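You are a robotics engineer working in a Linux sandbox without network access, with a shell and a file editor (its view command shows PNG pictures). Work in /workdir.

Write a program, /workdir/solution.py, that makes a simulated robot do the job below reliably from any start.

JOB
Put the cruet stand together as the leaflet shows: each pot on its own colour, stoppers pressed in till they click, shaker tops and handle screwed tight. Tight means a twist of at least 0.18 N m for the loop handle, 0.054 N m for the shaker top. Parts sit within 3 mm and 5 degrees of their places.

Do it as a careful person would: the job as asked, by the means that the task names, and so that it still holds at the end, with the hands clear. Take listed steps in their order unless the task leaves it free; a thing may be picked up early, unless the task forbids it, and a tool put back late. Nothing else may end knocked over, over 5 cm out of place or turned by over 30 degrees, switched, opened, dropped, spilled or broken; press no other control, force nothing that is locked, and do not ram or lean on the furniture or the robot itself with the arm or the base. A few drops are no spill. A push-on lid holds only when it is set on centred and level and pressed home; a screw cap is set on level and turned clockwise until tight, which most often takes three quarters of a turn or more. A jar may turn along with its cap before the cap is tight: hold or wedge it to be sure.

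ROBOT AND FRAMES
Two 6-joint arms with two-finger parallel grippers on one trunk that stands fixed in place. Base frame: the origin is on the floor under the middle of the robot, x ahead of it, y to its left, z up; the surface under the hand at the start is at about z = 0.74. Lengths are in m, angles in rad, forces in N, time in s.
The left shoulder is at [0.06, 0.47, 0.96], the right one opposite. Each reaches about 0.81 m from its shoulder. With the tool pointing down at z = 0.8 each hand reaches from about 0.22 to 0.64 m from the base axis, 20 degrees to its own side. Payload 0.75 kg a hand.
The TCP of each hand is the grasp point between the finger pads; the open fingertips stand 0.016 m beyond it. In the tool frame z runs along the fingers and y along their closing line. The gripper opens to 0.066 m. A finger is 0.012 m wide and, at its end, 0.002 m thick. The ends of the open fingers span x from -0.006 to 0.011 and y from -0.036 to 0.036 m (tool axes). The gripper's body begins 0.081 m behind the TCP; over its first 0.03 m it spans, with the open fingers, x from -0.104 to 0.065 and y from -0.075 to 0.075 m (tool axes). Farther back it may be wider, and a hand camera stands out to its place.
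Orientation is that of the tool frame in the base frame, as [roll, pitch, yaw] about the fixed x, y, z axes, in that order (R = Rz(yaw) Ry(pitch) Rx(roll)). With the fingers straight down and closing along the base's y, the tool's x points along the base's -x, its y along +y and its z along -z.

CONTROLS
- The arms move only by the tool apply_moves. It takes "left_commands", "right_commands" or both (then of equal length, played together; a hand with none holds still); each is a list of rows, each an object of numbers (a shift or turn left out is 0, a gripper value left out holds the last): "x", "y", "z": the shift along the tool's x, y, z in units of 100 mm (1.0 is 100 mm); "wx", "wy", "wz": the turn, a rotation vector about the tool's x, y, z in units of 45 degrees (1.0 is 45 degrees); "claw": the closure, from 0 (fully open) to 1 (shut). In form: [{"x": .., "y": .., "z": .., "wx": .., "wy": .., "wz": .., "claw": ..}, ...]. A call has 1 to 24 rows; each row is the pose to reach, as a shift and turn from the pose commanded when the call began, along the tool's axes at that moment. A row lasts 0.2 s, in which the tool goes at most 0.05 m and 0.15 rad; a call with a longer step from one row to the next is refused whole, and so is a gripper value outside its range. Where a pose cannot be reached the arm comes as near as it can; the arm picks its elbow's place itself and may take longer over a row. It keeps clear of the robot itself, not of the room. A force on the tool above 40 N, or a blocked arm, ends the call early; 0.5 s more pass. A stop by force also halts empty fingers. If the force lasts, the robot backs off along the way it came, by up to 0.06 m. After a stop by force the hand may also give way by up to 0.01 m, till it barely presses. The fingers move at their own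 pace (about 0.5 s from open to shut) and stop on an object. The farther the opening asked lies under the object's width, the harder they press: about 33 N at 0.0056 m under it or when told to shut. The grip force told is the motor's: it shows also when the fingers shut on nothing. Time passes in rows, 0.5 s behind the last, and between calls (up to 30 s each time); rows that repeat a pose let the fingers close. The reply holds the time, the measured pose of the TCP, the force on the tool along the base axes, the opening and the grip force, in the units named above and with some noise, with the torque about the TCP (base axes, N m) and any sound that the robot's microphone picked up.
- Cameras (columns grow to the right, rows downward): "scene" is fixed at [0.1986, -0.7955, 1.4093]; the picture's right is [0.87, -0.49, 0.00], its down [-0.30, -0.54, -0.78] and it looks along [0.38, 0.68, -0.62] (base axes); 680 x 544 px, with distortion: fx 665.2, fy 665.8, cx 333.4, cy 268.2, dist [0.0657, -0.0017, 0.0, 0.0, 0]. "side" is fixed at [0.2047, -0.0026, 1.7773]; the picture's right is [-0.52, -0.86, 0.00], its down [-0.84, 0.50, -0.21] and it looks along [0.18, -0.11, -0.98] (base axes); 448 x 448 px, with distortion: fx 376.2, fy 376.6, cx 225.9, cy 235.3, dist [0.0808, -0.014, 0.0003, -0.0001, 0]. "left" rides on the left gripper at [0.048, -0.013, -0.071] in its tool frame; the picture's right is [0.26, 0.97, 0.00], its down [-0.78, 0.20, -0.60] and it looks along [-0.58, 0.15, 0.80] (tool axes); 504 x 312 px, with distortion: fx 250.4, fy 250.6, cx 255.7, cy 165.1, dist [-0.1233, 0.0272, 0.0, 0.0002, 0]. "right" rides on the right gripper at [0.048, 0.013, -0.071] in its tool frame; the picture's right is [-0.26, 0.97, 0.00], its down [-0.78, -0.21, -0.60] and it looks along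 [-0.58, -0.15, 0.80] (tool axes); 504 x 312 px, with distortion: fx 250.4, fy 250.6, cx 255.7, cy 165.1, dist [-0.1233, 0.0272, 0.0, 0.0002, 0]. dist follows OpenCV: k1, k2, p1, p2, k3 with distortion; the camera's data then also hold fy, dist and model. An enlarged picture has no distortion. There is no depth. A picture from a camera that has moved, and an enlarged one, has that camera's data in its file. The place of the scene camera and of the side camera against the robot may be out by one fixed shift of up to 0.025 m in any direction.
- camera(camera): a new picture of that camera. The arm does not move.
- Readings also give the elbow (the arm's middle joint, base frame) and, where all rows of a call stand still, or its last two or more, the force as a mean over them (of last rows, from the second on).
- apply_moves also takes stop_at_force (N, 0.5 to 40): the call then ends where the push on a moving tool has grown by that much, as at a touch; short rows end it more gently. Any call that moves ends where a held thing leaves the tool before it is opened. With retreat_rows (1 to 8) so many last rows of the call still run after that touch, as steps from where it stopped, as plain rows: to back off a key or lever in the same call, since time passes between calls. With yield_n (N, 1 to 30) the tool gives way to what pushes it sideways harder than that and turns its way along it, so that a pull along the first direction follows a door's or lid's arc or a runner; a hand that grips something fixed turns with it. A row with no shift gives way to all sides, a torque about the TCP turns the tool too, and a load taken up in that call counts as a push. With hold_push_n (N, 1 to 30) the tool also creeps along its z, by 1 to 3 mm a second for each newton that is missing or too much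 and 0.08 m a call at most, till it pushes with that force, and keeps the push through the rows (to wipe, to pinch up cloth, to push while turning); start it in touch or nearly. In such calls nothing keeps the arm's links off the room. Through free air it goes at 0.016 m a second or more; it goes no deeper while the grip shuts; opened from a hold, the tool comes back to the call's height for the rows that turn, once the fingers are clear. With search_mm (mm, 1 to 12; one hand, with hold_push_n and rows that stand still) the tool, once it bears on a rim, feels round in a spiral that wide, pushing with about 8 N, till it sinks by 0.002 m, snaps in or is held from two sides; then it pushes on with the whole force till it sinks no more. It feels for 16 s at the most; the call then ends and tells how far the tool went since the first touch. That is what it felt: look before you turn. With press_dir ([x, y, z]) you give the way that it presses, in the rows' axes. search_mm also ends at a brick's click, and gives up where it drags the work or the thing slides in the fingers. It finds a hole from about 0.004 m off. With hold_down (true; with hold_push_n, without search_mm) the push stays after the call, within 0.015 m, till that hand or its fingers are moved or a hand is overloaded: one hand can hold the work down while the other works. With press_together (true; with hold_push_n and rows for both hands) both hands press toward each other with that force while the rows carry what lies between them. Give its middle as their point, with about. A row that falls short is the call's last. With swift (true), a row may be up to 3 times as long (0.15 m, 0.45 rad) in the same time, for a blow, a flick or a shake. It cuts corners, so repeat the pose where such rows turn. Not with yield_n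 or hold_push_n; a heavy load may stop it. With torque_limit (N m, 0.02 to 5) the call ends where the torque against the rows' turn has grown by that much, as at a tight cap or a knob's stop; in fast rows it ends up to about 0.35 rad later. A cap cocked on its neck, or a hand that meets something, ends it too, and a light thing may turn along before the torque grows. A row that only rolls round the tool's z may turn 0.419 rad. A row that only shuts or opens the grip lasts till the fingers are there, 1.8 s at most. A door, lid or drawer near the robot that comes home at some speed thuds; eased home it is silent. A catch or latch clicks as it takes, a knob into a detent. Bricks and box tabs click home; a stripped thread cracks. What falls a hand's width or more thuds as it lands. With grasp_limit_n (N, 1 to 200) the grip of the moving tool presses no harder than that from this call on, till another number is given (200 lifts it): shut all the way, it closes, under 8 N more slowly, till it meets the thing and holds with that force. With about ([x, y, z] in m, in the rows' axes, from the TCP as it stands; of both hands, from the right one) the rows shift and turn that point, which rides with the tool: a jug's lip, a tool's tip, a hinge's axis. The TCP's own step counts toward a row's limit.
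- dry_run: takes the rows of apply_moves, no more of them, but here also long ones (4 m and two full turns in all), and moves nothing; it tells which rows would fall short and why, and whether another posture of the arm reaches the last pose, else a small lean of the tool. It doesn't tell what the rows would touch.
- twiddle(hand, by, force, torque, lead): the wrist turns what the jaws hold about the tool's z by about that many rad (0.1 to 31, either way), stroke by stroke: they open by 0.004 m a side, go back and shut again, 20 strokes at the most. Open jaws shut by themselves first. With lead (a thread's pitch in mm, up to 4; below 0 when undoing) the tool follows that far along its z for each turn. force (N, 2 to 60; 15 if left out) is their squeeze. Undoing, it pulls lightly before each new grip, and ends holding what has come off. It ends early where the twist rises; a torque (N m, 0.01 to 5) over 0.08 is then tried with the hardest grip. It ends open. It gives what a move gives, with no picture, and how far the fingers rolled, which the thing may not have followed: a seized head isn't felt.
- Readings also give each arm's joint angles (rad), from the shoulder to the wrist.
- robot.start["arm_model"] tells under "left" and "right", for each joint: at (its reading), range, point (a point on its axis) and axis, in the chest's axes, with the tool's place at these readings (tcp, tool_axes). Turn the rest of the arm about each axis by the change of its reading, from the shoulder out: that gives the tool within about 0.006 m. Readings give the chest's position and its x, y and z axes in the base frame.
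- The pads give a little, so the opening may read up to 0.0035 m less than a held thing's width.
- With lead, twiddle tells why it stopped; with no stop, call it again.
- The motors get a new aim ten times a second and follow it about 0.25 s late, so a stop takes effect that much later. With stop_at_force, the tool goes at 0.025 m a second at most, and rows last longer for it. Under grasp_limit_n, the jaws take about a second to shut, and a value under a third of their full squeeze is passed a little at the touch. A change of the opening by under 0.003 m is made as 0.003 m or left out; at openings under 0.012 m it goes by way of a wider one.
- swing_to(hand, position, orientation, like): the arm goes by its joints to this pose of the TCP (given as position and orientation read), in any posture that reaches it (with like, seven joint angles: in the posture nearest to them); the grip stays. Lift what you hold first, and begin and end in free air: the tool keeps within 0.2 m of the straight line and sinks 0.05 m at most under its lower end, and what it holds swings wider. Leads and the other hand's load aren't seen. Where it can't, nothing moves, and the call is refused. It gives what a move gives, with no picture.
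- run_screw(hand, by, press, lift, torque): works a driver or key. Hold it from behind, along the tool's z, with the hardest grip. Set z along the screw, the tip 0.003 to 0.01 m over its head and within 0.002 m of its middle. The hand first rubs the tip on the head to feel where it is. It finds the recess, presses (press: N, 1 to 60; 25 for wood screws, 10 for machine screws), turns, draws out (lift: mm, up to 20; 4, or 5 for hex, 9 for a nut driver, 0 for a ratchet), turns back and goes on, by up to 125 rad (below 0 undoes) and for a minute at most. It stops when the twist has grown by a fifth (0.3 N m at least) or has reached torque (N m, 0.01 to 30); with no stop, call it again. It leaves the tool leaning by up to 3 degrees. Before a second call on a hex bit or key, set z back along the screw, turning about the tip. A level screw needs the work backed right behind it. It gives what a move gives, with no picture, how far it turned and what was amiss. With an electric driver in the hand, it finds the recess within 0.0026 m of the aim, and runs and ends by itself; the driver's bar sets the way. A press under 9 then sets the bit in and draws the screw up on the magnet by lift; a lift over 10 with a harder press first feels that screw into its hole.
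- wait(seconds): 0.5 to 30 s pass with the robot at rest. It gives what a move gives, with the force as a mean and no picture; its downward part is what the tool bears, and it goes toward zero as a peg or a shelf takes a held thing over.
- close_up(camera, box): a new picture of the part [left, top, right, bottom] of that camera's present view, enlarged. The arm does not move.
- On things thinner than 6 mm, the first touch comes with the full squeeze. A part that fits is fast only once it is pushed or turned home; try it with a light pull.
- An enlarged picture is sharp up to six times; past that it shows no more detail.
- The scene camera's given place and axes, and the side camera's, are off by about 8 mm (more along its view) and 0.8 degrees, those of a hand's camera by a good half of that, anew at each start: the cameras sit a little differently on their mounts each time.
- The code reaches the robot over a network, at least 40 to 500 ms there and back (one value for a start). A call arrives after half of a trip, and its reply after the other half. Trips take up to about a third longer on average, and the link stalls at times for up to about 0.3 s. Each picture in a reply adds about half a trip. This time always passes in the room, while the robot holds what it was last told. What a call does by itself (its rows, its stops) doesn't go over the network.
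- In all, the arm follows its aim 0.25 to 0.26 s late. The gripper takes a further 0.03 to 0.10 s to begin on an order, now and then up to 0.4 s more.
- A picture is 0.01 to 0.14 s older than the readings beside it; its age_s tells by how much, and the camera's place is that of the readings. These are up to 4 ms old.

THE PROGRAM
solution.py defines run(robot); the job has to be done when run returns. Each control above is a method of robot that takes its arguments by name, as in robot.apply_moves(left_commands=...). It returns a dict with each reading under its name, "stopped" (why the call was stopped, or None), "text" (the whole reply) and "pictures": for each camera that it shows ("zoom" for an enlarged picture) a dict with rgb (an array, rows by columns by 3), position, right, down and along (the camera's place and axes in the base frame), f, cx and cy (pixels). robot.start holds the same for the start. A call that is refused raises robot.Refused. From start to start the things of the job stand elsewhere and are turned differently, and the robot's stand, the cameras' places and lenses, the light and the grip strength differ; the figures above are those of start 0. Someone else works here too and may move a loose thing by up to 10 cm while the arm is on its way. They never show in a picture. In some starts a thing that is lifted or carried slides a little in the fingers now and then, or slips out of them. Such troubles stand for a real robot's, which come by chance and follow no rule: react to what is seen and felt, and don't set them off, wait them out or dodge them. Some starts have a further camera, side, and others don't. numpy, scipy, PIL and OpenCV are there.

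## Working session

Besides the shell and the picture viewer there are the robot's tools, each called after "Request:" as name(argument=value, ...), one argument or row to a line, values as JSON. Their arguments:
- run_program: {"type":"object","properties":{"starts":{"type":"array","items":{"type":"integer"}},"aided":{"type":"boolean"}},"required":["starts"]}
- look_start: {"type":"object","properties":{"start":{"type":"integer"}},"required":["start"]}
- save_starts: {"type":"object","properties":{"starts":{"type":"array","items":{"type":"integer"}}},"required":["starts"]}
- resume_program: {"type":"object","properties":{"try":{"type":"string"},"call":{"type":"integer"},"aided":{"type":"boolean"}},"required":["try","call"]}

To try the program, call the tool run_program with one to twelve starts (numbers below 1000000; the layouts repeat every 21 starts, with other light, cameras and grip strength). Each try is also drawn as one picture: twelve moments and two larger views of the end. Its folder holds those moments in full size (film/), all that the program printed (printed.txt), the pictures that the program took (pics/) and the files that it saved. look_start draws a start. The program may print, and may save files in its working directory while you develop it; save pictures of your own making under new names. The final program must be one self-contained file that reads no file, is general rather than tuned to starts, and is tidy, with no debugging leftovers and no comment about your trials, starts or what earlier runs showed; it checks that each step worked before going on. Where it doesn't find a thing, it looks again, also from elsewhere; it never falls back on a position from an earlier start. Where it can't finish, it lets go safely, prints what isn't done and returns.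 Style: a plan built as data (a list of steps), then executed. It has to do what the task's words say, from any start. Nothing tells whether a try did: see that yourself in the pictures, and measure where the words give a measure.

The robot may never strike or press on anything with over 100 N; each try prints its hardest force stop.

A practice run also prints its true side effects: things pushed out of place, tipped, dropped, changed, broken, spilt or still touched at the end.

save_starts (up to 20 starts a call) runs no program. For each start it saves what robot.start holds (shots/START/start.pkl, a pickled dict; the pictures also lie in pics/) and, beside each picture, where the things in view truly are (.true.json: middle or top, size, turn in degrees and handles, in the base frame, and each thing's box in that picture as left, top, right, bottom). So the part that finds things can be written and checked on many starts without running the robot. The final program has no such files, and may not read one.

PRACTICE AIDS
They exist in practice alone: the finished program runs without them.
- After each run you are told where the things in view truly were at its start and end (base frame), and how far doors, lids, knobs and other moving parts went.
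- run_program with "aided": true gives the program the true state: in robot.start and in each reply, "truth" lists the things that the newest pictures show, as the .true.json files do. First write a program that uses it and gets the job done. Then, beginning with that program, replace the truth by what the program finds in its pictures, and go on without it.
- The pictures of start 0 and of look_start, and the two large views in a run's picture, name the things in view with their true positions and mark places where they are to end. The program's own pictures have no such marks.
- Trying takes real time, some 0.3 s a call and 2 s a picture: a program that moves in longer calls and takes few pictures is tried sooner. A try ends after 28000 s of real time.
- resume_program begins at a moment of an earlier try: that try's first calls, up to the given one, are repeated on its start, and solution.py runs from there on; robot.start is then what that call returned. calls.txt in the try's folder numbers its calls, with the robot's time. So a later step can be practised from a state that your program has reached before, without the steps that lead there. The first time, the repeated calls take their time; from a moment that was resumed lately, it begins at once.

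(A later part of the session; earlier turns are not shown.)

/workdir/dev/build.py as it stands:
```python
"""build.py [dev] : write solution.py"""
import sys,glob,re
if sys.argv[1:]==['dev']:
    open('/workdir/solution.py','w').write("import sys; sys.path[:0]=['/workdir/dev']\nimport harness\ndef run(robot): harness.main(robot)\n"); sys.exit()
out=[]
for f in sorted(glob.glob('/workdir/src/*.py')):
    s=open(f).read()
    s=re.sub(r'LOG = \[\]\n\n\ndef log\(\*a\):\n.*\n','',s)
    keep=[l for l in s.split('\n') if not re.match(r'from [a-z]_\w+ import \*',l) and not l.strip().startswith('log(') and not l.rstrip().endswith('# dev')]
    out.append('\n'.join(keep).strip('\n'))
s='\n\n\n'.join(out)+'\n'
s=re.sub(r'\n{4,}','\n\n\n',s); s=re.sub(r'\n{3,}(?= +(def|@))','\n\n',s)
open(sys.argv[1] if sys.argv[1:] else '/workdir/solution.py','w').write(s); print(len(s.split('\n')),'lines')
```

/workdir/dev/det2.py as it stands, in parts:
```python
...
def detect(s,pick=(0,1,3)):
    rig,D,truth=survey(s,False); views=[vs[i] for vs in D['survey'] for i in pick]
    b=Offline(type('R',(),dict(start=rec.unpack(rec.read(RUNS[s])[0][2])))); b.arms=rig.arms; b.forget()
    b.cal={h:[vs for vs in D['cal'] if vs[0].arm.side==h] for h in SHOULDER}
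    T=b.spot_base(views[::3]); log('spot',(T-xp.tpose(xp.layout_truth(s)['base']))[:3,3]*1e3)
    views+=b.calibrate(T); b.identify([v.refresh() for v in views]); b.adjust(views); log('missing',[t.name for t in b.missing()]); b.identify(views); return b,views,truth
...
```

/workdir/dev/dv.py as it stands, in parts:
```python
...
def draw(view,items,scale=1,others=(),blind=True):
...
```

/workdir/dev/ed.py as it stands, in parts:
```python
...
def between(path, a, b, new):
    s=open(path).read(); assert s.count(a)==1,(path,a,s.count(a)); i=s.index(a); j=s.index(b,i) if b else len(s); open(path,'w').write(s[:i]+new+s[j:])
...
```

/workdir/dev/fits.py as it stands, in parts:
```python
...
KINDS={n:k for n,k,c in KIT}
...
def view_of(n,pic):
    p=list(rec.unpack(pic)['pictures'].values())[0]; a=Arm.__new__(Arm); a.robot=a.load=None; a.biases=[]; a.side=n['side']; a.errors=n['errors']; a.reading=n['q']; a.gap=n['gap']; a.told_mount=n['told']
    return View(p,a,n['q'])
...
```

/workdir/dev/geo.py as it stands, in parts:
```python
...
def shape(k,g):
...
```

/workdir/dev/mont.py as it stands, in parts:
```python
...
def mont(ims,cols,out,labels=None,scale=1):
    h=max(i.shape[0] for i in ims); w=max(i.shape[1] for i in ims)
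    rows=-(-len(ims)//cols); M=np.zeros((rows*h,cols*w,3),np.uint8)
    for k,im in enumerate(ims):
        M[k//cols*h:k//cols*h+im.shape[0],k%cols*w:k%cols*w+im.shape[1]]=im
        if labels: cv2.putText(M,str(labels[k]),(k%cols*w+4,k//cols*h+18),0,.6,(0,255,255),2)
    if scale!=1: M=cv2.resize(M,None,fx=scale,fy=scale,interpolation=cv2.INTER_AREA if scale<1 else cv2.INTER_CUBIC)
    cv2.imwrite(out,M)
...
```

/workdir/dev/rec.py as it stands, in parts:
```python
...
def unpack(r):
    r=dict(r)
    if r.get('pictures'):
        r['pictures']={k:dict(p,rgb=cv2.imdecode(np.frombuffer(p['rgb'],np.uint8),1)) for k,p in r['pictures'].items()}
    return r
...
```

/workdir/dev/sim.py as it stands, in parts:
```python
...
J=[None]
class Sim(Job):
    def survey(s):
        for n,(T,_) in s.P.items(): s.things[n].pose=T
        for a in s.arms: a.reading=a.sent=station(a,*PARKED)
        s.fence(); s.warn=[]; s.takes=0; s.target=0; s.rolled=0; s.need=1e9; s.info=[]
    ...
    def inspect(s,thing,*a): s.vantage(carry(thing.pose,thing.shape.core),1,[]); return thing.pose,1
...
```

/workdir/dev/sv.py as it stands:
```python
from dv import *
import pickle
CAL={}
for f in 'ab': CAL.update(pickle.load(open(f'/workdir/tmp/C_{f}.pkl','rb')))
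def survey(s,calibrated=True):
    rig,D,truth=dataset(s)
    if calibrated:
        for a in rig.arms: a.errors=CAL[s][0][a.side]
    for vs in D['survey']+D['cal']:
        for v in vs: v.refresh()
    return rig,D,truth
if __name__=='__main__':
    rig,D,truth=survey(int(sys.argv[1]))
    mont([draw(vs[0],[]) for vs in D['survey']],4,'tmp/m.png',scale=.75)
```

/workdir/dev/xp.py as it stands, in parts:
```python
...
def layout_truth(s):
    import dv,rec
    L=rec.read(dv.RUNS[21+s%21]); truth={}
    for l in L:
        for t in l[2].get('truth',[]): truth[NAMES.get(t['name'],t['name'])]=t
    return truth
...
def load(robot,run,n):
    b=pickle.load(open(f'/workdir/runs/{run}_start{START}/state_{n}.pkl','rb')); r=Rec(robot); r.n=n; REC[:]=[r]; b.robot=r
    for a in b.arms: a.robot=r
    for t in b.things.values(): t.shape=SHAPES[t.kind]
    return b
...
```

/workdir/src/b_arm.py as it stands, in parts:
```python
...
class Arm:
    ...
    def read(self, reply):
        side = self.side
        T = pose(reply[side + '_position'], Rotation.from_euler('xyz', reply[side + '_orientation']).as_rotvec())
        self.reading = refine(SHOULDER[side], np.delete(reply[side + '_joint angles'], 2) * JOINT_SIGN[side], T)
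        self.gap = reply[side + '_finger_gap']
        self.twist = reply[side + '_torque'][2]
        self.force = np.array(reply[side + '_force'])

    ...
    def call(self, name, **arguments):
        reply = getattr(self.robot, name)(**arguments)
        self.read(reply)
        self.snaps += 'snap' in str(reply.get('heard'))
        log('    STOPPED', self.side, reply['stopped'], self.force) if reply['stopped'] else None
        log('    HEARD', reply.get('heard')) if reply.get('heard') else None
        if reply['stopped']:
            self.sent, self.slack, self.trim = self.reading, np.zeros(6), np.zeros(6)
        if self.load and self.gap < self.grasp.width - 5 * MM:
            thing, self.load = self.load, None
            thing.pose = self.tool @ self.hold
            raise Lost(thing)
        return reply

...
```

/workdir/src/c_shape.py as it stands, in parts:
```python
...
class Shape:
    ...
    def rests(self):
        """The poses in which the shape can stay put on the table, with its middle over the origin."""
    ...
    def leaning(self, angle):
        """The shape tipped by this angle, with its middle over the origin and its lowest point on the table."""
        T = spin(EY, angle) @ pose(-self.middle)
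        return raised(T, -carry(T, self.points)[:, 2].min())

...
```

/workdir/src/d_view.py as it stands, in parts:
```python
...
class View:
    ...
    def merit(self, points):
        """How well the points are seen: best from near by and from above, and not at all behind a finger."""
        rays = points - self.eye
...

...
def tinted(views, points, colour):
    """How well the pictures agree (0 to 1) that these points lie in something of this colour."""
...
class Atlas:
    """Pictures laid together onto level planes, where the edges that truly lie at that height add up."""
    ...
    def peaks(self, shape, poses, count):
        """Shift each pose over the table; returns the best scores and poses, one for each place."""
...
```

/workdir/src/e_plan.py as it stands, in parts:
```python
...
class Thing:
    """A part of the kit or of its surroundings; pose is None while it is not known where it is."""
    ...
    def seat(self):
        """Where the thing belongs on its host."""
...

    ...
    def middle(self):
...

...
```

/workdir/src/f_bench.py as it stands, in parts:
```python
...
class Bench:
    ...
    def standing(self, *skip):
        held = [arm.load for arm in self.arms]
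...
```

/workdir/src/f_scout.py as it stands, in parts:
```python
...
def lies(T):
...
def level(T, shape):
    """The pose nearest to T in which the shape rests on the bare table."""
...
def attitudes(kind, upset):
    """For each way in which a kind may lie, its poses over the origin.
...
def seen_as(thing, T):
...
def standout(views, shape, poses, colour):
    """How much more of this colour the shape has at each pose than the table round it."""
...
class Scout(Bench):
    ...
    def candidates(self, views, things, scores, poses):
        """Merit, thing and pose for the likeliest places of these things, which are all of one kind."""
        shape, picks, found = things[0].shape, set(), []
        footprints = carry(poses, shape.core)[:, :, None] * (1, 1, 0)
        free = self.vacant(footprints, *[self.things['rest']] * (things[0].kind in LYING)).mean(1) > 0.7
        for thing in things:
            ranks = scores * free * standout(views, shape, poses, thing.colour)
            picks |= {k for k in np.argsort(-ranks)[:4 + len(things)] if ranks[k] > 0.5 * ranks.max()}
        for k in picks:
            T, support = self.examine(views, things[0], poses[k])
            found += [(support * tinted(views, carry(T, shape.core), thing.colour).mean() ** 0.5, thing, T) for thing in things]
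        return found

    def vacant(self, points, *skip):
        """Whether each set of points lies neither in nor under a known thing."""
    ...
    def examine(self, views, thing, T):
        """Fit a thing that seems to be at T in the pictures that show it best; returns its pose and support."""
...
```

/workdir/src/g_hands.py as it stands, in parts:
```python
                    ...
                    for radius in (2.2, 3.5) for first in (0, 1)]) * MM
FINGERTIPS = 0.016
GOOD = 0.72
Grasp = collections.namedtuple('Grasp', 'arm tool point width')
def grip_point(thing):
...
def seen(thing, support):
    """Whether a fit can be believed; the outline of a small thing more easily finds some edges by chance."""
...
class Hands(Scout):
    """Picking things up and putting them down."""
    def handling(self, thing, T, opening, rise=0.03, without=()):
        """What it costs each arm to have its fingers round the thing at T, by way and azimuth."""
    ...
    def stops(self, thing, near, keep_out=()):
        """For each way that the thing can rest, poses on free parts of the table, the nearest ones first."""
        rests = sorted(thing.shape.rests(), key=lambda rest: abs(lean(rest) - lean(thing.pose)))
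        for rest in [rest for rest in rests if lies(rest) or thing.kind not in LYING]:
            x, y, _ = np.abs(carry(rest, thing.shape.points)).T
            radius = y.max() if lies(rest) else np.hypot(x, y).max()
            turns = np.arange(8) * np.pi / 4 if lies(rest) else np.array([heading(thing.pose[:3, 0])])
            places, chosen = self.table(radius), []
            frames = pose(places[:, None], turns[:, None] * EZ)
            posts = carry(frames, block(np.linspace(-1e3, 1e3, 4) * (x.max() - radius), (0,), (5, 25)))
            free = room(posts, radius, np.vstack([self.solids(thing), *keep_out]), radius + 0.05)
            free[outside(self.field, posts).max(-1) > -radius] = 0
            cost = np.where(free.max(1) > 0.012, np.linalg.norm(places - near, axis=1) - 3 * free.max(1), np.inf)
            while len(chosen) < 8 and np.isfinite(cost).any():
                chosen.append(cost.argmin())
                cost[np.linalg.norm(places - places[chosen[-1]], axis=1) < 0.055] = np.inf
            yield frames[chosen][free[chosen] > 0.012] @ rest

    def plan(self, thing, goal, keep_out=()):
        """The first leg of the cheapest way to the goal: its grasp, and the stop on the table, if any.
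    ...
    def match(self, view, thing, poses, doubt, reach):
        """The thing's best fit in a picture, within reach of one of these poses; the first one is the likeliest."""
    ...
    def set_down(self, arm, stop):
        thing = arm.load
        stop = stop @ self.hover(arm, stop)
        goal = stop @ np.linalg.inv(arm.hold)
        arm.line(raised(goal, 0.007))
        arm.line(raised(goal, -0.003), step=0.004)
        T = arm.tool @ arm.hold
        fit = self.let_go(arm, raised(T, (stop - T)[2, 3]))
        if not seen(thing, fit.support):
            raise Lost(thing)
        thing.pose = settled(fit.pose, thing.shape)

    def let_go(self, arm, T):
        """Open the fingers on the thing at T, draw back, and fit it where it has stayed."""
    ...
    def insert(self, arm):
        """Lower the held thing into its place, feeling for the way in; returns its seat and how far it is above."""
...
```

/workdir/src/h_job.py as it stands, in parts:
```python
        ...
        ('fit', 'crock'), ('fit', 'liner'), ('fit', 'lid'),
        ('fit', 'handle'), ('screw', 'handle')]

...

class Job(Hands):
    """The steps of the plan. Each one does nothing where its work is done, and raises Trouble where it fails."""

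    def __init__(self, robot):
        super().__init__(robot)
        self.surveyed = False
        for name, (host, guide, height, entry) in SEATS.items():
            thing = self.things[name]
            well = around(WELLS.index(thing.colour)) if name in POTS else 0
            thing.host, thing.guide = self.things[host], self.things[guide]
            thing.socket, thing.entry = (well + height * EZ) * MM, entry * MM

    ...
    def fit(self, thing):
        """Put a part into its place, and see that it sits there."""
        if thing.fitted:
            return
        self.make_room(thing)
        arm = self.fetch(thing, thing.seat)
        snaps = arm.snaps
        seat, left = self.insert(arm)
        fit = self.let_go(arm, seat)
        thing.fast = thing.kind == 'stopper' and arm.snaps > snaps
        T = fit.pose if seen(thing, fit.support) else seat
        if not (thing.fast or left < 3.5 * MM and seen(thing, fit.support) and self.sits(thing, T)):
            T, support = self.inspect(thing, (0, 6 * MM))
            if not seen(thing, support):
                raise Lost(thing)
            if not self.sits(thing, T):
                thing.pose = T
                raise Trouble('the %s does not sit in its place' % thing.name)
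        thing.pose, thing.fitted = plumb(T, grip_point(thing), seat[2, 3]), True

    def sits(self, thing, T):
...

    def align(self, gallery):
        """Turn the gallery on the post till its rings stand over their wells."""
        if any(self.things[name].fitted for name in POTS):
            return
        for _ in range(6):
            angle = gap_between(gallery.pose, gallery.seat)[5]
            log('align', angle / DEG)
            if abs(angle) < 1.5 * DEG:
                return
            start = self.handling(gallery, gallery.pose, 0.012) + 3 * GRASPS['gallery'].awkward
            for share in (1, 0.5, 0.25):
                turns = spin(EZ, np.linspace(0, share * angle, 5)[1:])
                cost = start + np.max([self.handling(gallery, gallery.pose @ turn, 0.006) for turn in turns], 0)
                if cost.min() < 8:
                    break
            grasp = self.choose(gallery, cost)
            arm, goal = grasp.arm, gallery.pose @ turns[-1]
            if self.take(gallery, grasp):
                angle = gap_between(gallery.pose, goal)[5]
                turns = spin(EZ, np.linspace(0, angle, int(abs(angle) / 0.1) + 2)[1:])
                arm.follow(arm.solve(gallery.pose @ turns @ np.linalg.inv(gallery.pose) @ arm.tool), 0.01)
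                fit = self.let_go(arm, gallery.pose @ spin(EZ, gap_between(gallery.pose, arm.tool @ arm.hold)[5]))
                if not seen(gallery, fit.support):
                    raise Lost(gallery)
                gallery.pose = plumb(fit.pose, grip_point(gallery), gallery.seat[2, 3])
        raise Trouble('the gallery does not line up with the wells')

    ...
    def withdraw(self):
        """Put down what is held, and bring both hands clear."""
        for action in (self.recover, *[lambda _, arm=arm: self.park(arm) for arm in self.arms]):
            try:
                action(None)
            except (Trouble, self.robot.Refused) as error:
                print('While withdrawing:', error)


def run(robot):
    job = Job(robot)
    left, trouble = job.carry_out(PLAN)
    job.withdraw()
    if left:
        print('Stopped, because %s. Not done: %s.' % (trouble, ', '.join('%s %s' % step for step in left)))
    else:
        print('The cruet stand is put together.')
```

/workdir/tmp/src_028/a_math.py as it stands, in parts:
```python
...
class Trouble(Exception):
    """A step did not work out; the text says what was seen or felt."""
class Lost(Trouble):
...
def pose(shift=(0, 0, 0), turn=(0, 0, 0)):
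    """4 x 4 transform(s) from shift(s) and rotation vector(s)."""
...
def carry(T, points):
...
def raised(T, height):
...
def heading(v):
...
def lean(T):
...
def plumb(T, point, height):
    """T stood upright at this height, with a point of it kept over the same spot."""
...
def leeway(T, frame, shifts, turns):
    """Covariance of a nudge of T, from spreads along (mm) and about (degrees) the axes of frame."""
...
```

```bash
cd /workdir; cat dev/sim.py dev/simall.sh dev/slip.py; cat dev/detall.sh
```

```text
"""kinematic dry run of the whole plan on the detected layouts"""
import sys; sys.path[:0]=['/workdir/src','/workdir/dev']
from h_job import *; import pickle,rec,dv,time,types
np.set_printoptions(precision=2,suppress=True,linewidth=220)
def follow(self,path,*a,**k):
    path=np.reshape(path,(-1,6)); self.reading=self.sent=path[-1]-self.offset
    m=np.minimum(path-JOINT_LOW,JOINT_HIGH-path).min()
    if m<-.12 or path[:,2].min()<.3: log('   !! limit',path[np.minimum(path-JOINT_LOW,JOINT_HIGH-path).min(1).argmin()]/DEG); J[0].warn.append('limit')
Arm.follow=follow
def jaws(self,gap,**k):
    self.gap=min(gap,OPEN)
    if gap==0 and J[0].target: self.gap=J[0].target
Arm.jaws=jaws; Arm.relax=lambda s:None
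def press(s,goal,n): s.force=np.array([0,0,n]); s.snaps+=n>15
Arm.press=press
def roll(s,a,p): s.reading=s.sent=s.reading+a*np.eye(6)[5]; J[0].rolled+=max(a,0); s.twist=.5 if J[0].rolled>J[0].need else 0
Arm.roll=roll
J=[None]
class Sim(Job):
    def survey(s):
        for n,(T,_) in s.P.items(): s.things[n].pose=T
        for a in s.arms: a.reading=a.sent=station(a,*PARKED)
        s.fence(); s.warn=[]; s.takes=0; s.target=0; s.rolled=0; s.need=1e9; s.info=[]
    def measure(s,arm,thing,*a): return types.SimpleNamespace(pose=thing.pose,support=1,share=1)
    def review(s,*a): pass
    def in_hand(s,arm): arm.load.pose=arm.tool@arm.hold
    def inspect(s,thing,*a): s.vantage(carry(thing.pose,thing.shape.core),1,[]); return thing.pose,1
    def find_base(s): s.vantage(s.base.skin,1,[]); s.base.pose=s.base.pose@spin(EZ,s.dice.uniform(-.6,.6))
    def take(s,thing,g): s.target=g.width; s.takes+=1; r=super().take(thing,g); s.target=0; return r
    def set_down(s,arm,stop): s.info.append(arm.load.name.replace(' ','_')); super().set_down(arm,stop)
    def drag(s,g): s.info.append('DRAG%.0f'%(100*np.linalg.norm(g-s.base.pose[:3,3]))); super().drag(g)
    def screw(s,t): s.target=THREADS[t.kind].width; s.rolled=0; s.need=(1.5 if t.kind=='top' else 4)*2*np.pi; super().screw(t); s.target=0
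    def sweep(s,*a): r=super().sweep(*a); s.info.append('%.0f'%(np.ptp(r[1][:,5])/DEG)); return r
    def recover(s,t):
        if t: s.warn.append(str(t))
        super().recover(t)
def sim(n,seed=0):
    f=open(f'/workdir/tmp/sim_{n}.txt','w'); LOG[:]=[lambda *a:print(*a,file=f,flush=True)]
    R=type('R',(),dict(start=rec.unpack(rec.read(dv.RUNS[n])[0][2]),Refused=KeyError)); b=J[0]=Sim(R); b.P=pickle.load(open(f'/workdir/tmp/det_{n}.pkl','rb')); b.dice=np.random.default_rng(seed)
    t0=time.time(); left,why=b.carry_out(PLAN); b.withdraw()
    print(n,'%.0fs'%(time.time()-t0),'takes',b.takes,b.base.pose[:2,3],*b.info,b.warn or '',('FAIL',left[0]) if left else '',flush=True); return b
if __name__=='__main__':
    for n in sys.argv[1:]: sim(int(n))
export OMP_NUM_THREADS=1; (python3 dev/sim.py 21 22 23 24 25 26 27 28 29 30 31 > tmp/o1.txt 2>&1 & python3 dev/sim.py 32 33 34 35 36 37 38 39 40 41 > tmp/o2.txt 2>&1; wait); cat tmp/o1.txt tmp/o2.txt | cut -c1-330
"""slip.py seed N... : drop each thing once after it was taken, and see whether the plan still gets through that step"""
from sim import *; import sim as SIM, copy
import h_job; h_job.TRIES=2
class Slip(Sim):
    shots=None
    def checkpoint(s): s.step+=1
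    def take(s,thing,g):
        r=super().take(thing,g)
        if r and s.shots is not None and thing.kind not in('base','gallery'):
            shots,s.shots=s.shots,None; shots.append((clone(s),thing.name,s.step)); s.shots=shots
        return r
def clone(b): return copy.deepcopy(b,{id(x):x for x in [*SHAPES.values(),b.robot,*[a.first_picture for a in b.arms]]})
def fall(b,t,rng):
    rests=t.shape.rests(); L=np.array([lean(r)/DEG for r in rests])
    w=np.where(L<15,0 if t.kind in LYING else 3 if t.kind=='top' else .3,np.where(L>165,.03,1.)); rest=rests[rng.choice(len(L),p=w/w.sum())]
    for k in range(200):
        d=rng.uniform(0,.06)+t.shape.middle[2]*lies(rest)*(t.kind not in LYING); a=rng.uniform(0,7)
        T=pose((*(t.middle[:2]+d*np.array([np.cos(a),np.sin(a)])),TABLE),EZ*rng.uniform(0,7))@rest
        if room(carry(T,t.shape.points)[None],0,b.solids(t))>1*MM and carry(T,t.shape.skin)[:,0].min()>.22: return T
def trial(n,seed):
    f=open(f'/workdir/tmp/slip_{n}.txt','w'); LOG[:]=[lambda *a:print(*a,file=f,flush=True)]; rng=np.random.default_rng([n,seed])
    R=type('R',(),dict(start=rec.unpack(rec.read(dv.RUNS[n])[0][2]),Refused=KeyError)); b=J[0]=Slip(R); b.P=pickle.load(open(f'/workdir/tmp/det_{n}.pkl','rb')); b.shots=[]; b.step=0
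    t0=time.time(); left,why=b.carry_out(PLAN); print(n,'%.0fs'%(time.time()-t0),'takes',b.takes,*b.info,b.warn or '',('FAIL',left[0]) if left else '',flush=True)
    bad=[]
    for k,(c,name,step) in enumerate(b.shots):
        J[0]=c; t=c.things[name]; arm=[a for a in c.arms if a.load][0]; T=fall(c,t,rng)
        if T is None: continue
        c.target=0; arm.lift(.06); arm.load=None; t.pose=T; c.warn=[]; c.takes=0; log('######',k,name,t.middle,lean(T)/DEG); keep=clone(c)
        try: left,why=c.carry_out(PLAN[:step+1])
        except Exception as e: left,why=1,repr(e)
        if left or c.warn: bad.append('%d:%s@%.0f%s %s'%(k,name,lean(T)/DEG,t.middle[:2].round(2),'FAIL '+str(why)[:22] if left else 'warn '+c.warn[0][:18]))
        if left:
            keep.robot=None
            for a in keep.arms: a.robot=None
            for x in keep.things.values(): x.shape=None
            pickle.dump((keep,name,step),open(f'/workdir/tmp/slip_{n}_{k}.pkl','wb'))
    print('   ',len(b.shots),'drops %.0fs'%(time.time()-t0),*bad,sep=' | ',flush=True)
if __name__=='__main__':
    for n in sys.argv[2:]: trial(int(n),int(sys.argv[1]))
export OMP_NUM_THREADS=1; (python3 dev/det2.py 21 22 23 24 25 26 27 28 29 30 31 > tmp/o1.txt 2>&1 & python3 dev/det2.py 32 33 34 35 36 37 38 39 40 41 > tmp/o2.txt 2>&1; wait); cat tmp/o1.txt tmp/o2.txt | cut -c1-260
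```

```bash
cd /workdir; cat > tmp/t25.py <<'EOF'
import sys; sys.path[:0]=['/workdir/dev']
from fits import *; from h_job import *
import collections
R=collections.defaultdict(list)
GK={'stopper':('cruet',98),'top':('shaker',58),'liner':('crock',10),'lid':('liner',44.6)}
def evidence(views,kind,T,others):
    sh=SHAPES[kind]; t=Thing('x',kind,'metal')
    doubt = leeway(T, pose(carry(T, sh.middle[None])[0]), 2, 2)
    fits = [Fit(view, seen_as(t, T), T, doubt, others) for view in views]
    return sum((fit.support - 0.45) * fit.length for fit in fits), sum(f.length for f in fits)
for run in sys.argv[1:]:
    for n,pic in fits(run):
        kind=KINDS[n['name']]; T=n['pose']
        if kind in GK:
            gk,h=GK[kind]; c=[P for k,P in n['others'] if k==gk and np.linalg.norm((P@pose(h*MM*EZ)-T)[:3,3])<.008]
            if not c: continue
            v=view_of(n,pic); G=c[0]; others=[(SHAPES[k],P) for k,P in n['others'] if P is not G]
            a,la=evidence([v],gk,G,others); b,lb=evidence([v],gk,G,others+[(SHAPES[kind],T)])
            R[kind,'on'].append(a-b)
            if a-b>0: print(run,n['pic'],n['name'],n.get('how'),'sup %.2f'%n.get('sup',0),'bare %.0f  (%.0f/%d %.0f/%d)'%(a-b,a,la,b,lb))
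        k2=[k for k,(g,h) in GK.items() if g==kind]
        if k2 and n.get('how')=='measure' and lean(T)<.2 and T[2,3]>TABLE+.008:
            k2=k2[0]; S=T@pose(GK[k2][1]*MM*EZ); v=view_of(n,pic); others=[(SHAPES[k],P) for k,P in n['others']]
            if any(k==k2 and np.linalg.norm((P-S)[:3,3])<.01 for k,P in n['others']): continue
            t=Thing('x',k2,'metal'); h=Hands.__new__(Hands); h.others=lambda *a:others+[(SHAPES[kind],T)]
            f=h.match(v,t,[S],leeway(S,pose(carry(S,t.shape.middle[None])[0]),(3,3,1.5),(2,2,6)),6*MM)
            a,la=evidence([v],kind,T,others); b,lb=evidence([v],kind,T,others+[(SHAPES[k2],f.pose)])
            R[k2,'off'].append(a-b); R[k2,'offsup'].append(100*f.support)
for k,v in sorted(R.items()): print(k,len(v),np.percentile(v,[0,10,25,50,75,90,100]).round())
EOF
(OMP_NUM_THREADS=1 python3 tmp/t25.py 028_start47 028_start51 028_start83 028_start55 028_start50 028_start69 > tmp/a.txt 2>&1 & OMP_NUM_THREADS=1 python3 tmp/t25.py 029_start22 029_start25 029_start31 029_start36 029_start37 029_start38 > tmp/b.txt 2>&1; wait); cat tmp/a.txt tmp/b.txt
```

```text
028_start47 530 oil stopper measure sup 0.80 bare 3  (24/80 21/60)
028_start51 690 sauce stopper measure sup 0.84 bare 0  (25/51 25/51)
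028_start50 662 first top measure sup 0.75 bare 2  (2/188 0/0)
028_start50 1005 lid measure sup 0.91 bare 3  (27/135 24/54)
028_start69 951 lid measure sup 0.93 bare 1  (15/129 14/34)
('lid', 'off') 10 [15. 18. 20. 26. 37. 40. 47.]
('lid', 'offsup') 10 [37. 49. 51. 52. 57. 59. 60.]
('lid', 'on') 5 [-11. -10.  -9.  -5.   1.   2.   3.]
('liner', 'off') 35 [-16.  -9.   1.  16.  33.  51.  56.]
('liner', 'offsup') 35 [35. 40. 41. 46. 49. 53. 56.]
('liner', 'on') 10 [-44. -28. -17. -14. -12.  -8.  -6.]
('stopper', 'off') 36 [ 0. 15. 17. 18. 20. 23. 29.]
('stopper', 'offsup') 36 [22. 29. 33. 40. 43. 48. 63.]
('stopper', 'on') 18 [-19. -17. -16. -15. -12.  -2.   3.]
('top', 'off') 24 [18. 27. 33. 51. 61. 75. 98.]
('top', 'offsup') 24 [24. 37. 48. 62. 67. 72. 77.]
('top', 'on') 48 [-58. -46. -42. -36. -32. -22.   2.]
029_start22 1192 lid measure sup 0.89 bare 2  (18/135 16/43)
029_start36 1471 second top measure sup 0.78 bare 2  (2/232 0/0)
029_start37 749 sauce stopper measure sup 0.63 bare 20  (92/227 72/147)
('lid', 'off') 10 [ 0. 13. 19. 26. 29. 38. 53.]
('lid', 'offsup') 10 [20. 39. 45. 48. 52. 55. 56.]
('lid', 'on') 4 [-23. -17.  -8.  -2.   0.   1.   2.]
('liner', 'off') 12 [ 0. 33. 38. 45. 56. 68. 76.]
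('liner', 'offsup') 12 [ 0. 38. 41. 44. 46. 49. 51.]
('liner', 'on') 10 [-29. -27. -26. -21. -12.  -8.   0.]
('stopper', 'off') 33 [ 3.  9. 16. 19. 22. 24. 31.]
('stopper', 'offsup') 33 [27. 32. 34. 38. 42. 50. 54.]
('stopper', 'on') 16 [-17. -17. -16. -14. -11.  -7.  20.]
('top', 'off') 20 [ 9. 24. 53. 61. 71. 81. 89.]
('top', 'offsup') 20 [27. 35. 43. 62. 64. 73. 74.]
('top', 'on') 10 [-44. -44. -37. -36. -33. -28.   2.]
```

```bash
cd /workdir; cp -r src tmp/src_029; cat > tmp/e1.py <<'EOF'
import sys; sys.path.insert(0,'/workdir/dev'); from ed import *
sub(G,"FINGERTIPS = 0.016\n","""# Flat parts that lie on their heads are let go on their rims, at this lean and lift, and fall back upright.
TOPPLES = {'lid': ((40, 0), (60, 0)), 'top': ((45, 0), (45, 20), (45, 40))}
FINGERTIPS = 0.016
""")
sub(G,"""        for rest in [rest for rest in rests if lies(rest) or thing.kind not in LYING]:
""","""        if lean(thing.pose) > 1.3:
            rests += [raised(thing.shape.leaning(angle * DEG), lift * MM) for angle, lift in TOPPLES.get(thing.kind, ())]
        for rest in [rest for rest in rests if lies(rest) or thing.kind not in LYING]:
""")
sub(G,"""        T = arm.tool @ arm.hold
        fit = self.let_go(arm, raised(T, (stop - T)[2, 3]))
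""","""        T = arm.tool @ arm.hold
        fit = self.let_go(arm, level(T, thing.shape) if thing.kind in TOPPLES else raised(T, (stop - T)[2, 3]))
""")
between(H,"        if not (thing.fast or left < 3.5 * MM","    def align(","""        if not (thing.fast or left < 3.5 * MM and seen(thing, fit.support) and sits(thing, T)):
            T = self.check(thing, 4.5 * MM)
        thing.pose, thing.fitted = plumb(T, grip_point(thing), seat[2, 3]), True

    def check(self, thing, aside=0.015):
        \"\"\"See from two sides that a part sits level and all the way down; returns its pose.\"\"\"
        T, support = self.inspect(thing, (0, 6 * MM))
        if not seen(thing, support):
            raise Lost(thing)
        if not sits(thing, T, aside):
            thing.pose, thing.fitted = T, False
            raise Trouble('the %s does not sit in its place' % thing.name)
        return T

""")
sub(H,"class Job(Hands):","""def sits(thing, T, aside=4.5 * MM):
    off = (T - thing.seat)[:3, 3]
    log('sits', thing.name, off * 1e3, '%.1f' % (lean(T) / DEG))
    return np.linalg.norm(off[:2]) < aside and abs(off[2] - 0.7 * MM) < 3 * MM and lean(T) < 4.5 * DEG


class Job(Hands):""")
sub(H,"""        ('fit', 'handle'), ('screw', 'handle')]""","""        ('fit', 'handle'), ('screw', 'handle'),
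        ('check', 'lid')]""")
between(H,"        for action in (self.recover, *[lambda","def run(robot)","""        for action, target in [(self.recover, None)] + [(self.park, arm) for arm in self.arms]:
            try:
                action(target)
            except (Trouble, self.robot.Refused) as error:
                print('While withdrawing:', error)


""")
sub(H,"        self.surveyed = False\n","        self.surveyed, self.clue = False, None\n")
sub(B,"""        log('    STOPPED', self.side, reply['stopped'], self.force) if reply['stopped'] else None
""","""        log('    STOPPED', self.side, reply['stopped'], self.force) if reply['stopped'] else None
""")
EOF
python3 tmp/e1.py; cat > tmp/t26.py <<'EOF'
import sys; sys.path[:0]=['/workdir/dev']
from sim import *
for k in ('top','lid'): print(k,[round(lean(r)/DEG) for r in SHAPES[k].rests()])
for n in map(int,sys.argv[1:]):
  for name,L in (('first top',180),('lid',180),('lid',127)):
    f=open(f'/workdir/tmp/sim_{n}.txt','w'); LOG[:]=[lambda *a:print(*a,file=f,flush=True)]
    R=type('R',(),dict(start=rec.unpack(rec.read(dv.RUNS[n])[0][2]),Refused=KeyError)); b=J[0]=Sim(R); b.P=pickle.load(open(f'/workdir/tmp/det_{n}.pkl','rb'))
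    b.survey(); b.surveyed=True
    for x in b.things.values():
        if x.host and x.name!=name and x.kind not in ('handle',): x.pose=x.seat; x.fitted=True
    t=b.things[name]; rest=min(t.shape.rests(),key=lambda r:abs(lean(r)-L*DEG)); t.pose=pose((*t.middle[:2],TABLE),EZ*1.)@rest
    t0=time.time(); out=[]
    try:
        for k in range(3):
            if lean(t.pose)<.3: break
            g,stop=b.plan(t,t.seat)
            if stop is None: out.append('direct'); break
            out.append('%s tilt %.0f -> %.0f +%.0f'%(g.arm.side,180-lean(g.tool)/DEG,lean(stop)/DEG,1e3*(carry(stop,t.shape.points)[:,2].min()-TABLE))); t.pose=level(stop,t.shape)
    except Trouble as e: out.append(str(e))
    print(n,name,L,t.middle[:2],out,'%.0fs'%(time.time()-t0),flush=True)
EOF
(OMP_NUM_THREADS=1 timeout 500 python3 tmp/t26.py 21 23 > tmp/a.txt 2>&1 & OMP_NUM_THREADS=1 timeout 500 python3 tmp/t26.py 36 38 > tmp/b.txt 2>&1; wait); cat tmp/a.txt tmp/b.txt
```

```text
top [0, 180]
lid [0, 127, 180]
21 first top 180 [ 0.41 -0.16] ['right tilt 130 -> 180 +-0', 'right tilt 130 -> 180 +-0', 'right tilt 130 -> 180 +-0'] 62s
21 lid 180 [ 0.53 -0.42] ['no hand can take the lid and move it as it has to be moved'] 0s
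21 lid 127 [ 0.53 -0.42] ['no hand can take the lid and move it as it has to be moved'] 0s
23 first top 180 [ 0.3 -0. ] ['right tilt 130 -> 180 +-0', 'right tilt 130 -> 180 +-0', 'right tilt 130 -> 180 +-0'] 103s
23 lid 180 [ 0.36 -0.16] ['right tilt 140 -> 127 +-0', 'direct'] 43s
23 lid 127 [ 0.28 -0.23] ['direct'] 6s
top [0, 180]
lid [0, 127, 180]
36 first top 180 [ 0.3  -0.17] ['right tilt 140 -> 180 +-0', 'right tilt 140 -> 180 +-0', 'right tilt 140 -> 180 +-0'] 140s
36 lid 180 [ 0.37 -0.17] ['right tilt 140 -> 127 +-0', 'right tilt 100 -> 60 +0'] 83s
36 lid 127 [ 0.37 -0.17] ['right tilt 80 -> 40 +0'] 26s
38 first top 180 [ 0.39 -0.11] ['right tilt 130 -> 180 +-0', 'right tilt 130 -> 180 +-0', 'right tilt 130 -> 180 +-0'] 89s
38 lid 180 [ 0.38 -0.18] ['right tilt 130 -> 127 +-0', 'direct'] 35s
38 lid 127 [ 0.38 -0.18] ['right tilt 100 -> 60 +0'] 28s
```

```bash
cd /workdir; cat > tmp/t27.py <<'EOF'
import sys; sys.path[:0]=['/workdir/dev']
from sim import *
n=23
R=type('R',(),dict(start=rec.unpack(rec.read(dv.RUNS[n])[0][2]),Refused=KeyError)); b=J[0]=Sim(R); b.P=pickle.load(open(f'/workdir/tmp/det_{n}.pkl','rb'))
b.survey()
for x in b.things.values():
    if x.host and x.name!='first top': x.pose=x.seat; x.fitted=True
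t=b.things['first top']; g=GRASPS['top']; tilt=lambda w:[ (round(heading(np.array([-g.tools[k,0,2,2],g.tools[k,0,0,2]]))/DEG),round(1e3*g.widths[k])) for k in w]
t.pose=pose((.38,-.15,TABLE))@t.shape.rests()[-1]
s=b.handling(t,t.pose,.008); print('pick',sorted(set(tilt(np.flatnonzero(np.isfinite(s).any((0,2)))))))
for ang in (45,55):
  for lift in (0,20,30,40,50,60):
    ok=0; best=np.inf
    for yaw in range(0,360,45):
        T=pose((.38,-.15,TABLE+lift*MM),EZ*yaw*DEG)@t.shape.leaning(ang*DEG); e=b.handling(t,T,.012); ok=ok|np.isfinite(e).any((0,2)); best=min(best,(s+e.min(2,keepdims=True)).min())
    print(ang,lift,sorted(set(tilt(np.flatnonzero(ok))))[:2],sorted(set(tilt(np.flatnonzero(ok))))[-2:],best)
EOF
OMP_NUM_THREADS=1 python3 tmp/t27.py; grep -il "drop" runs/029_*/printed.txt runs/028_*/printed.txt; ls runs/029_start22 | head -20
```

```text
pick [(-170, 36), (-160, 36), (-150, 36), (-140, 36), (-130, 36), (140, 36), (150, 36), (160, 36), (170, 36), (180, 36)]
45 0 [(-90, 36), (-80, 36)] [(90, 36), (100, 36)] inf
45 20 [(-90, 36), (-80, 36)] [(100, 36), (110, 36)] inf
45 30 [(-100, 36), (-90, 36)] [(110, 36), (120, 36)] inf
45 40 [(-100, 36), (-90, 36)] [(110, 36), (120, 36)] inf
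45 50 [(-110, 36), (-100, 36)] [(120, 36), (130, 36)] inf
45 60 [(-110, 36), (-100, 36)] [(120, 36), (130, 36)] inf
55 0 [(-100, 36), (-90, 36)] [(100, 36), (110, 36)] inf
55 20 [(-100, 36), (-90, 36)] [(110, 36), (120, 36)] inf
55 30 [(-110, 36), (-100, 36)] [(120, 36), (130, 36)] inf
55 40 [(-110, 36), (-100, 36)] [(120, 36), (130, 36)] inf
55 50 [(-120, 36), (-110, 36)] [(130, 36), (140, 36)] 1.9258376010692841
55 60 [(-120, 36), (-110, 36)] [(130, 36), (140, 36)] 1.2655116734113943
calls.txt
film
film.png
log.txt
pics
printed.txt
rec.pkl
solution.py
state_1058.pkl
state_1129.pkl
state_1192.pkl
state_122.pkl
state_259.pkl
state_296.pkl
state_392.pkl
state_411.pkl
state_448.pkl
state_544.pkl
state_612.pkl
state_663.pkl
```

```bash
cd /workdir; cat > tmp/e2.py <<'EOF'
import sys; sys.path.insert(0,'/workdir/dev'); from ed import *
between(G,"# Flat parts that lie on their heads","FINGERTIPS = 0.016","")
between(G,"        if lean(thing.pose) > 1.3:\n","        for rest in [rest for rest in rests if lies","""        if thing.kind == 'lid' and lean(thing.pose) > 1.3:
            # Let go on its rim at one of these angles, the lid falls back upright.
            rests += [thing.shape.leaning(angle * DEG) for angle in (40, 60)]
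""")
sub(G,"if thing.kind in TOPPLES else","if thing.kind == 'lid' else")
EOF
python3 tmp/e2.py; timeout 570 bash dev/simall.sh
```

```text
21 31s takes 19 [ 0.45 -0.15] second_top DRAG19 gallery 80 80 290  
22 52s takes 22 [ 0.41 -0.06] first_top second_top crock DRAG15 oil_stopper sauce_stopper 110 110 290  
23 46s takes 20 [ 0.39 -0.09] crock DRAG11 sauce_stopper 110 110 295  
24 53s takes 22 [0.48 0.13] DRAG6 collar oil_stopper vinegar_stopper first_top 110 110 290  
25 38s takes 19 [ 0.44 -0.1 ] vinegar_stopper second_top DRAG13 110 110 290  
26 35s takes 18 [ 0.43 -0.09] liner DRAG14 110 110 290  
27 45s takes 19 [0.44 0.1 ] vinegar_stopper DRAG10 collar 110 110 295  
28 33s takes 18 [ 0.44 -0.1 ] collar DRAG13 110 110 290  
29 36s takes 19 [ 0.45 -0.1 ] collar salt_shaker DRAG17 110 110 295  
30 66s takes 25 [ 0.41 -0.06] oil_cruet sauce_cruet oil_stopper first_top crock lid DRAG28 sauce_stopper 110 second_top 110 290  
31 38s takes 18 [ 0.41 -0.08] liner DRAG7 105 105 295  
32 38s takes 18 [0.51 0.24] DRAG6 sauce_cruet 105 105 295  
33 39s takes 19 [ 0.42 -0.09] pepper_shaker DRAG9 110 110 handle 295  
34 38s takes 18 [0.39 0.04] salt_shaker DRAG11 110 110 295  
35 39s takes 20 [ 0.45 -0.12] sauce_stopper first_top DRAG12 110 110 295  
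36 34s takes 17 [ 0.42 -0.08] DRAG6 105 105 295  
37 47s takes 21 [0.48 0.18] collar oil_stopper first_top DRAG14 55 55 liner 290  
38 45s takes 19 [ 0.43 -0.1 ] sauce_stopper liner DRAG17 105 105 290  
39 31s takes 17 [ 0.44 -0.1 ] DRAG5 105 105 290  
40 52s takes 21 [0.37 0.06] collar vinegar_stopper handle DRAG18 oil_stopper 110 80 295  
41 35s takes 18 [ 0.43 -0.09] lid DRAG13 110 110 290  
```

```bash
cd /workdir; cat dev/det2.py; timeout 570 bash dev/detall.sh
```

```text
from sv import *; import xp,time; from f_scout import *
class Offline(Scout):
    """replays the dataset's calibration pictures"""
    def go(self,arm,q): self.now=self.cal[arm.side].pop(0); arm.reading=self.now[0].reading
    def park(self,arm): pass
    def wide(self,arm): return self.now[0].refresh()
    def photo(self,arm,*a): return self.now[1].refresh()
def detect(s,pick=(0,1,3)):
    rig,D,truth=survey(s,False); views=[vs[i] for vs in D['survey'] for i in pick]
    b=Offline(type('R',(),dict(start=rec.unpack(rec.read(RUNS[s])[0][2])))); b.arms=rig.arms; b.forget()
    b.cal={h:[vs for vs in D['cal'] if vs[0].arm.side==h] for h in SHOULDER}
    T=b.spot_base(views[::3]); log('spot',(T-xp.tpose(xp.layout_truth(s)['base']))[:3,3]*1e3)
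    views+=b.calibrate(T); b.identify([v.refresh() for v in views]); b.adjust(views); log('missing',[t.name for t in b.missing()]); b.identify(views); return b,views,truth
def report(b,tr):
    out=[]; E=[]
    for n,t in b.things.items():
        x=tr.get(n.replace('second','first'))
        if t.pose is None: out.append(n+' NONE'); continue
        if not x: continue
        e=(t.middle-x['centre'])*1e3; a=abs(lean(t.pose)/DEG-x['tilt'])
        if t.kind=='handle': a=np.arccos(xp.lying(x,t.kind)[:3,2]@t.pose[:3,2])/DEG
        if t.kind=='base': a=abs(gap_between(xp.tpose(x),t.pose)[5]/DEG)
        if t.kind=='top': e=min(((b.things[k].middle-x['centre'])*1e3 for k in ('first top','second top') if b.things[k].pose is not None),key=np.linalg.norm)
        E.append(e); e=np.linalg.norm(e)
        if e>4 or a>6 or getattr(t,'sup',1)<.43: out.append('%s %.0fmm %.0fd m%.2f'%(n,e,a,getattr(t,'sup',1)))
    return 'bias',np.median(E,0).round(1),'mad %.1f'%np.median(np.linalg.norm(E-np.median(E,0),axis=1)),out
if __name__=='__main__':
  for s in map(int,sys.argv[1:]):
    f=open(f'tmp/det_{s}.txt','w'); LOG[:]=[lambda *a:print(*a,file=f,flush=True)]
    t0=time.time()
    try: b,views,truth=detect(s)
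    except Trouble as e: print(s,e); continue
    pickle.dump({n:(t.pose,None) for n,t in b.things.items()},open(f'tmp/det_{s}.pkl','wb'))
    print(s,'%.0fs'%(time.time()-t0),*report(b,xp.layout_truth(s)),flush=True)
21 44s bias [ 0.7 -0.1  0. ] mad 1.2 ['sauce cruet 2mm 0d m0.38']
22 47s bias [0.7 1.5 0.2] mad 1.0 ['handle 2mm 0d m0.43']
23 44s bias [ 0.8 -0.4  0. ] mad 1.3 ['second top 1mm 0d m0.40']
24 42s bias [0.5 0.6 0.1] mad 1.2 []
25 49s bias [ 0.8  0.1 -0.1] mad 1.1 ['handle 2mm 1d m0.41']
26 36s bias [1.  0.6 0.1] mad 1.0 ['oil cruet 3mm 0d m0.37', 'vinegar cruet 2mm 0d m0.34', 'sauce cruet 2mm 0d m0.43', 'liner 2mm 0d m0.42', 'handle 2mm 0d m0.41']
27 40s bias [-0.   0.6  0.1] mad 0.9 ['oil stopper 1mm 0d m0.38', 'second top 1mm 0d m0.41', 'handle 2mm 3d m0.35']
28 42s bias [-0.6  0.   0. ] mad 1.4 ['collar 4mm 0d m0.55', 'lid 1023mm 0d m0.28', 'handle 1mm 1d m0.40']
29 34s bias [-0.2  0.2  0.1] mad 1.0 ['second top 1mm 0d m0.40', 'handle 1mm 1d m0.35']
30 37s bias [ 1.5 -0.3 -0. ] mad 1.0 ['second top 0mm 0d m0.42', 'handle 2mm 1d m0.43']
31 31s bias [-0.5  0.1  0. ] mad 0.8 ['oil cruet 1mm 0d m0.40', 'handle 0mm 1d m0.43']
32 44s bias [ 0.2 -0.3  0.1] mad 0.9 ['collar 1mm 0d m0.41', 'vinegar stopper 1mm 1d m0.41', 'second top 0mm 0d m0.43', 'handle 0mm 1d m0.33']
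33 42s bias [1.  0.5 0. ] mad 1.2 ['second top 2mm 0d m0.41']
34 39s bias [0.4 1.  0.2] mad 0.9 ['crock 1mm 0d m0.37']
35 44s bias [ 0.4  0.  -0. ] mad 1.2 ['second top 1mm 0d m0.35', 'handle 1mm 1d m0.41']
36 43s bias [ 0.2 -0.5  0.1] mad 1.2 ['crock 5mm 0d m0.74', 'handle 1mm 1d m0.36']
37 43s bias [ 0.7 -0.4  0. ] mad 0.9 ['second top 1mm 0d m0.37']
38 43s bias [ 0.3 -0.2  0. ] mad 1.1 ['handle 1mm 1d m0.42']
39 41s bias [-0.6 -1.1  0.1] mad 1.4 ['second top 2mm 0d m0.37', 'handle 2mm 0d m0.41']
40 32s bias [0.  0.1 0. ] mad 0.8 ['collar 0mm 0d m0.41', 'second top 0mm 0d m0.43', 'handle 0mm 0d m0.43']
41 41s bias [-0.3 -0.4  0. ] mad 1.3 ['collar 1mm 0d m0.35', 'second top 2mm 1d m0.42']
```

```bash
cd /workdir; cat tmp/det_28.txt | cut -c1-150; cat > tmp/t28.py <<'EOF'
import sys; sys.path[:0]=['/workdir/dev']
from det2 import *
b,views,truth=detect(28); tr=xp.layout_truth(28); print(tr['lid'])
t=b.things['lid']; t.pose=None
T=pose((*tr['lid']['centre'][:2],TABLE))
P,s=b.examine(views,t,T); print(s,P[:3,3],tinted(views,carry(P,t.shape.core),t.colour).mean())
sc,ps=Atlas(views).peaks(t.shape,next(attitudes('lid',0)),300); k=np.linalg.norm((ps-T)[:,:3,3],axis=1).argmin(); r=sc*standout(views,t.shape,ps,t.colour); print(k,ps[k][:3,3],sc[k],r[k],np.sort(r)[::-1][:8])
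print(b.vacant(carry(P,np.vstack([t.shape.skin,t.shape.core]))),[ (x.name,x.middle) for x in b.standing() if np.linalg.norm(x.middle-P[:3,3])<.07])
from dv import draw,mont
m=[np.mean(v.merit(carry(P,t.shape.skin))) for v in views]; ims=[draw(views[k],[(t.shape,P)]) for k in np.argsort(m)[::-1][:4]]; mont(ims,2,'tmp/m.png')
EOF
OMP_NUM_THREADS=1 python3 tmp/t28.py
```

```text
base 0.33 0.23 0.18 0.18 0.1 0.1 0.09 0.09
spot [-11.5   3.5   0. ]
base 0.33 0.06 0.05 0.05 0.04 0.04 0.04 0.04
base 0.41 0.11 0.1 0.08 0.08 0.07 0.07 0.07
calibrate [0.81 0.77 0.75 0.8  0.8  0.78 0.79 0.75 0.76 0.72 0.76 0.73] [ 2.5   2.71 16.24  7.35  0.73  0.6   2.15  4.93  0.47  4.17  1.44  3.37] [ 0.
  found rest 0.67 [409.31 233.4  759.4 ] 0
  found gallery 0.57 [631.8  195.16 749.39] 0
  found sauce cruet 0.54 [ 690.88 -105.79  794.31] 1
  found vinegar cruet 0.53 [ 444.56 -268.67  794.75] 1
  found oil cruet 0.53 [ 598.19 -226.5   794.8 ] 0
  found crock 0.72 [ 341.32 -228.2   766.49] 0
  found salt shaker 0.71 [ 336.46 -148.42  771.15] 0
  found first top 0.58 [368.81  42.04 750.11] 0
  found pepper shaker 0.55 [ 350.62 -309.71  770.63] 1
  found collar 0.55 [ 437.79 -178.06  754.44] 0
  found liner 0.55 [ 586.26 -153.13  765.99] 0
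  found second top 0.47 [314.07 195.27 750.  ] 0
  found handle 0.40 [442.18 167.54 752.56] 99
  found lid 0.28 [382.16 663.41 753.66] 0
  found oil stopper 0.60 [361.02 -14.98 750.1 ] 92
  found vinegar stopper 0.57 [315.34   1.63 750.  ] 93
  found sauce stopper 0.51 [497.76 271.97 749.67] 93
missing []
{'name': 'mustard lid', 'centre': [0.651, -0.324, 0.753], 'size': [0.036, 0.035, 0.027], 'yaw': 68.0, 'tilt': 0, 'foot_top_z': [0.74, 0.767]}
0.5383100780462347 [ 0.65 -0.32  0.74] 0.4829894626301033
13 [ 0.65 -0.32  0.74] 0.3513829 0.10867901383722325 [0.35 0.17 0.16 0.11 0.07 0.06 0.05 0.05]
True []
```

```bash
cd /workdir; sed -i 's/if ranks\[k\] > 0.5 \* ranks.max()/if ranks[k] > 0.3 * ranks.max()/' src/f_scout.py; OMP_NUM_THREADS=1 python3 dev/det2.py 28; python3 dev/build.py dev; cat solution.py; python3 dev/build.py tmp/final.py; python3 -c "import sys; sys.path.insert(0,'tmp'); import final"; df -h /workdir | tail -1
```

```text
28 50s bias [-0.6  0.   0. ] mad 1.4 ['collar 4mm 0d m0.55', 'lid 1023mm 0d m0.28', 'handle 1mm 1d m0.40']
import sys; sys.path[:0]=['/workdir/dev']
import harness
def run(robot): harness.main(robot)
2275 lines
/dev/vda        252G  7.3G   74G   9% /
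```

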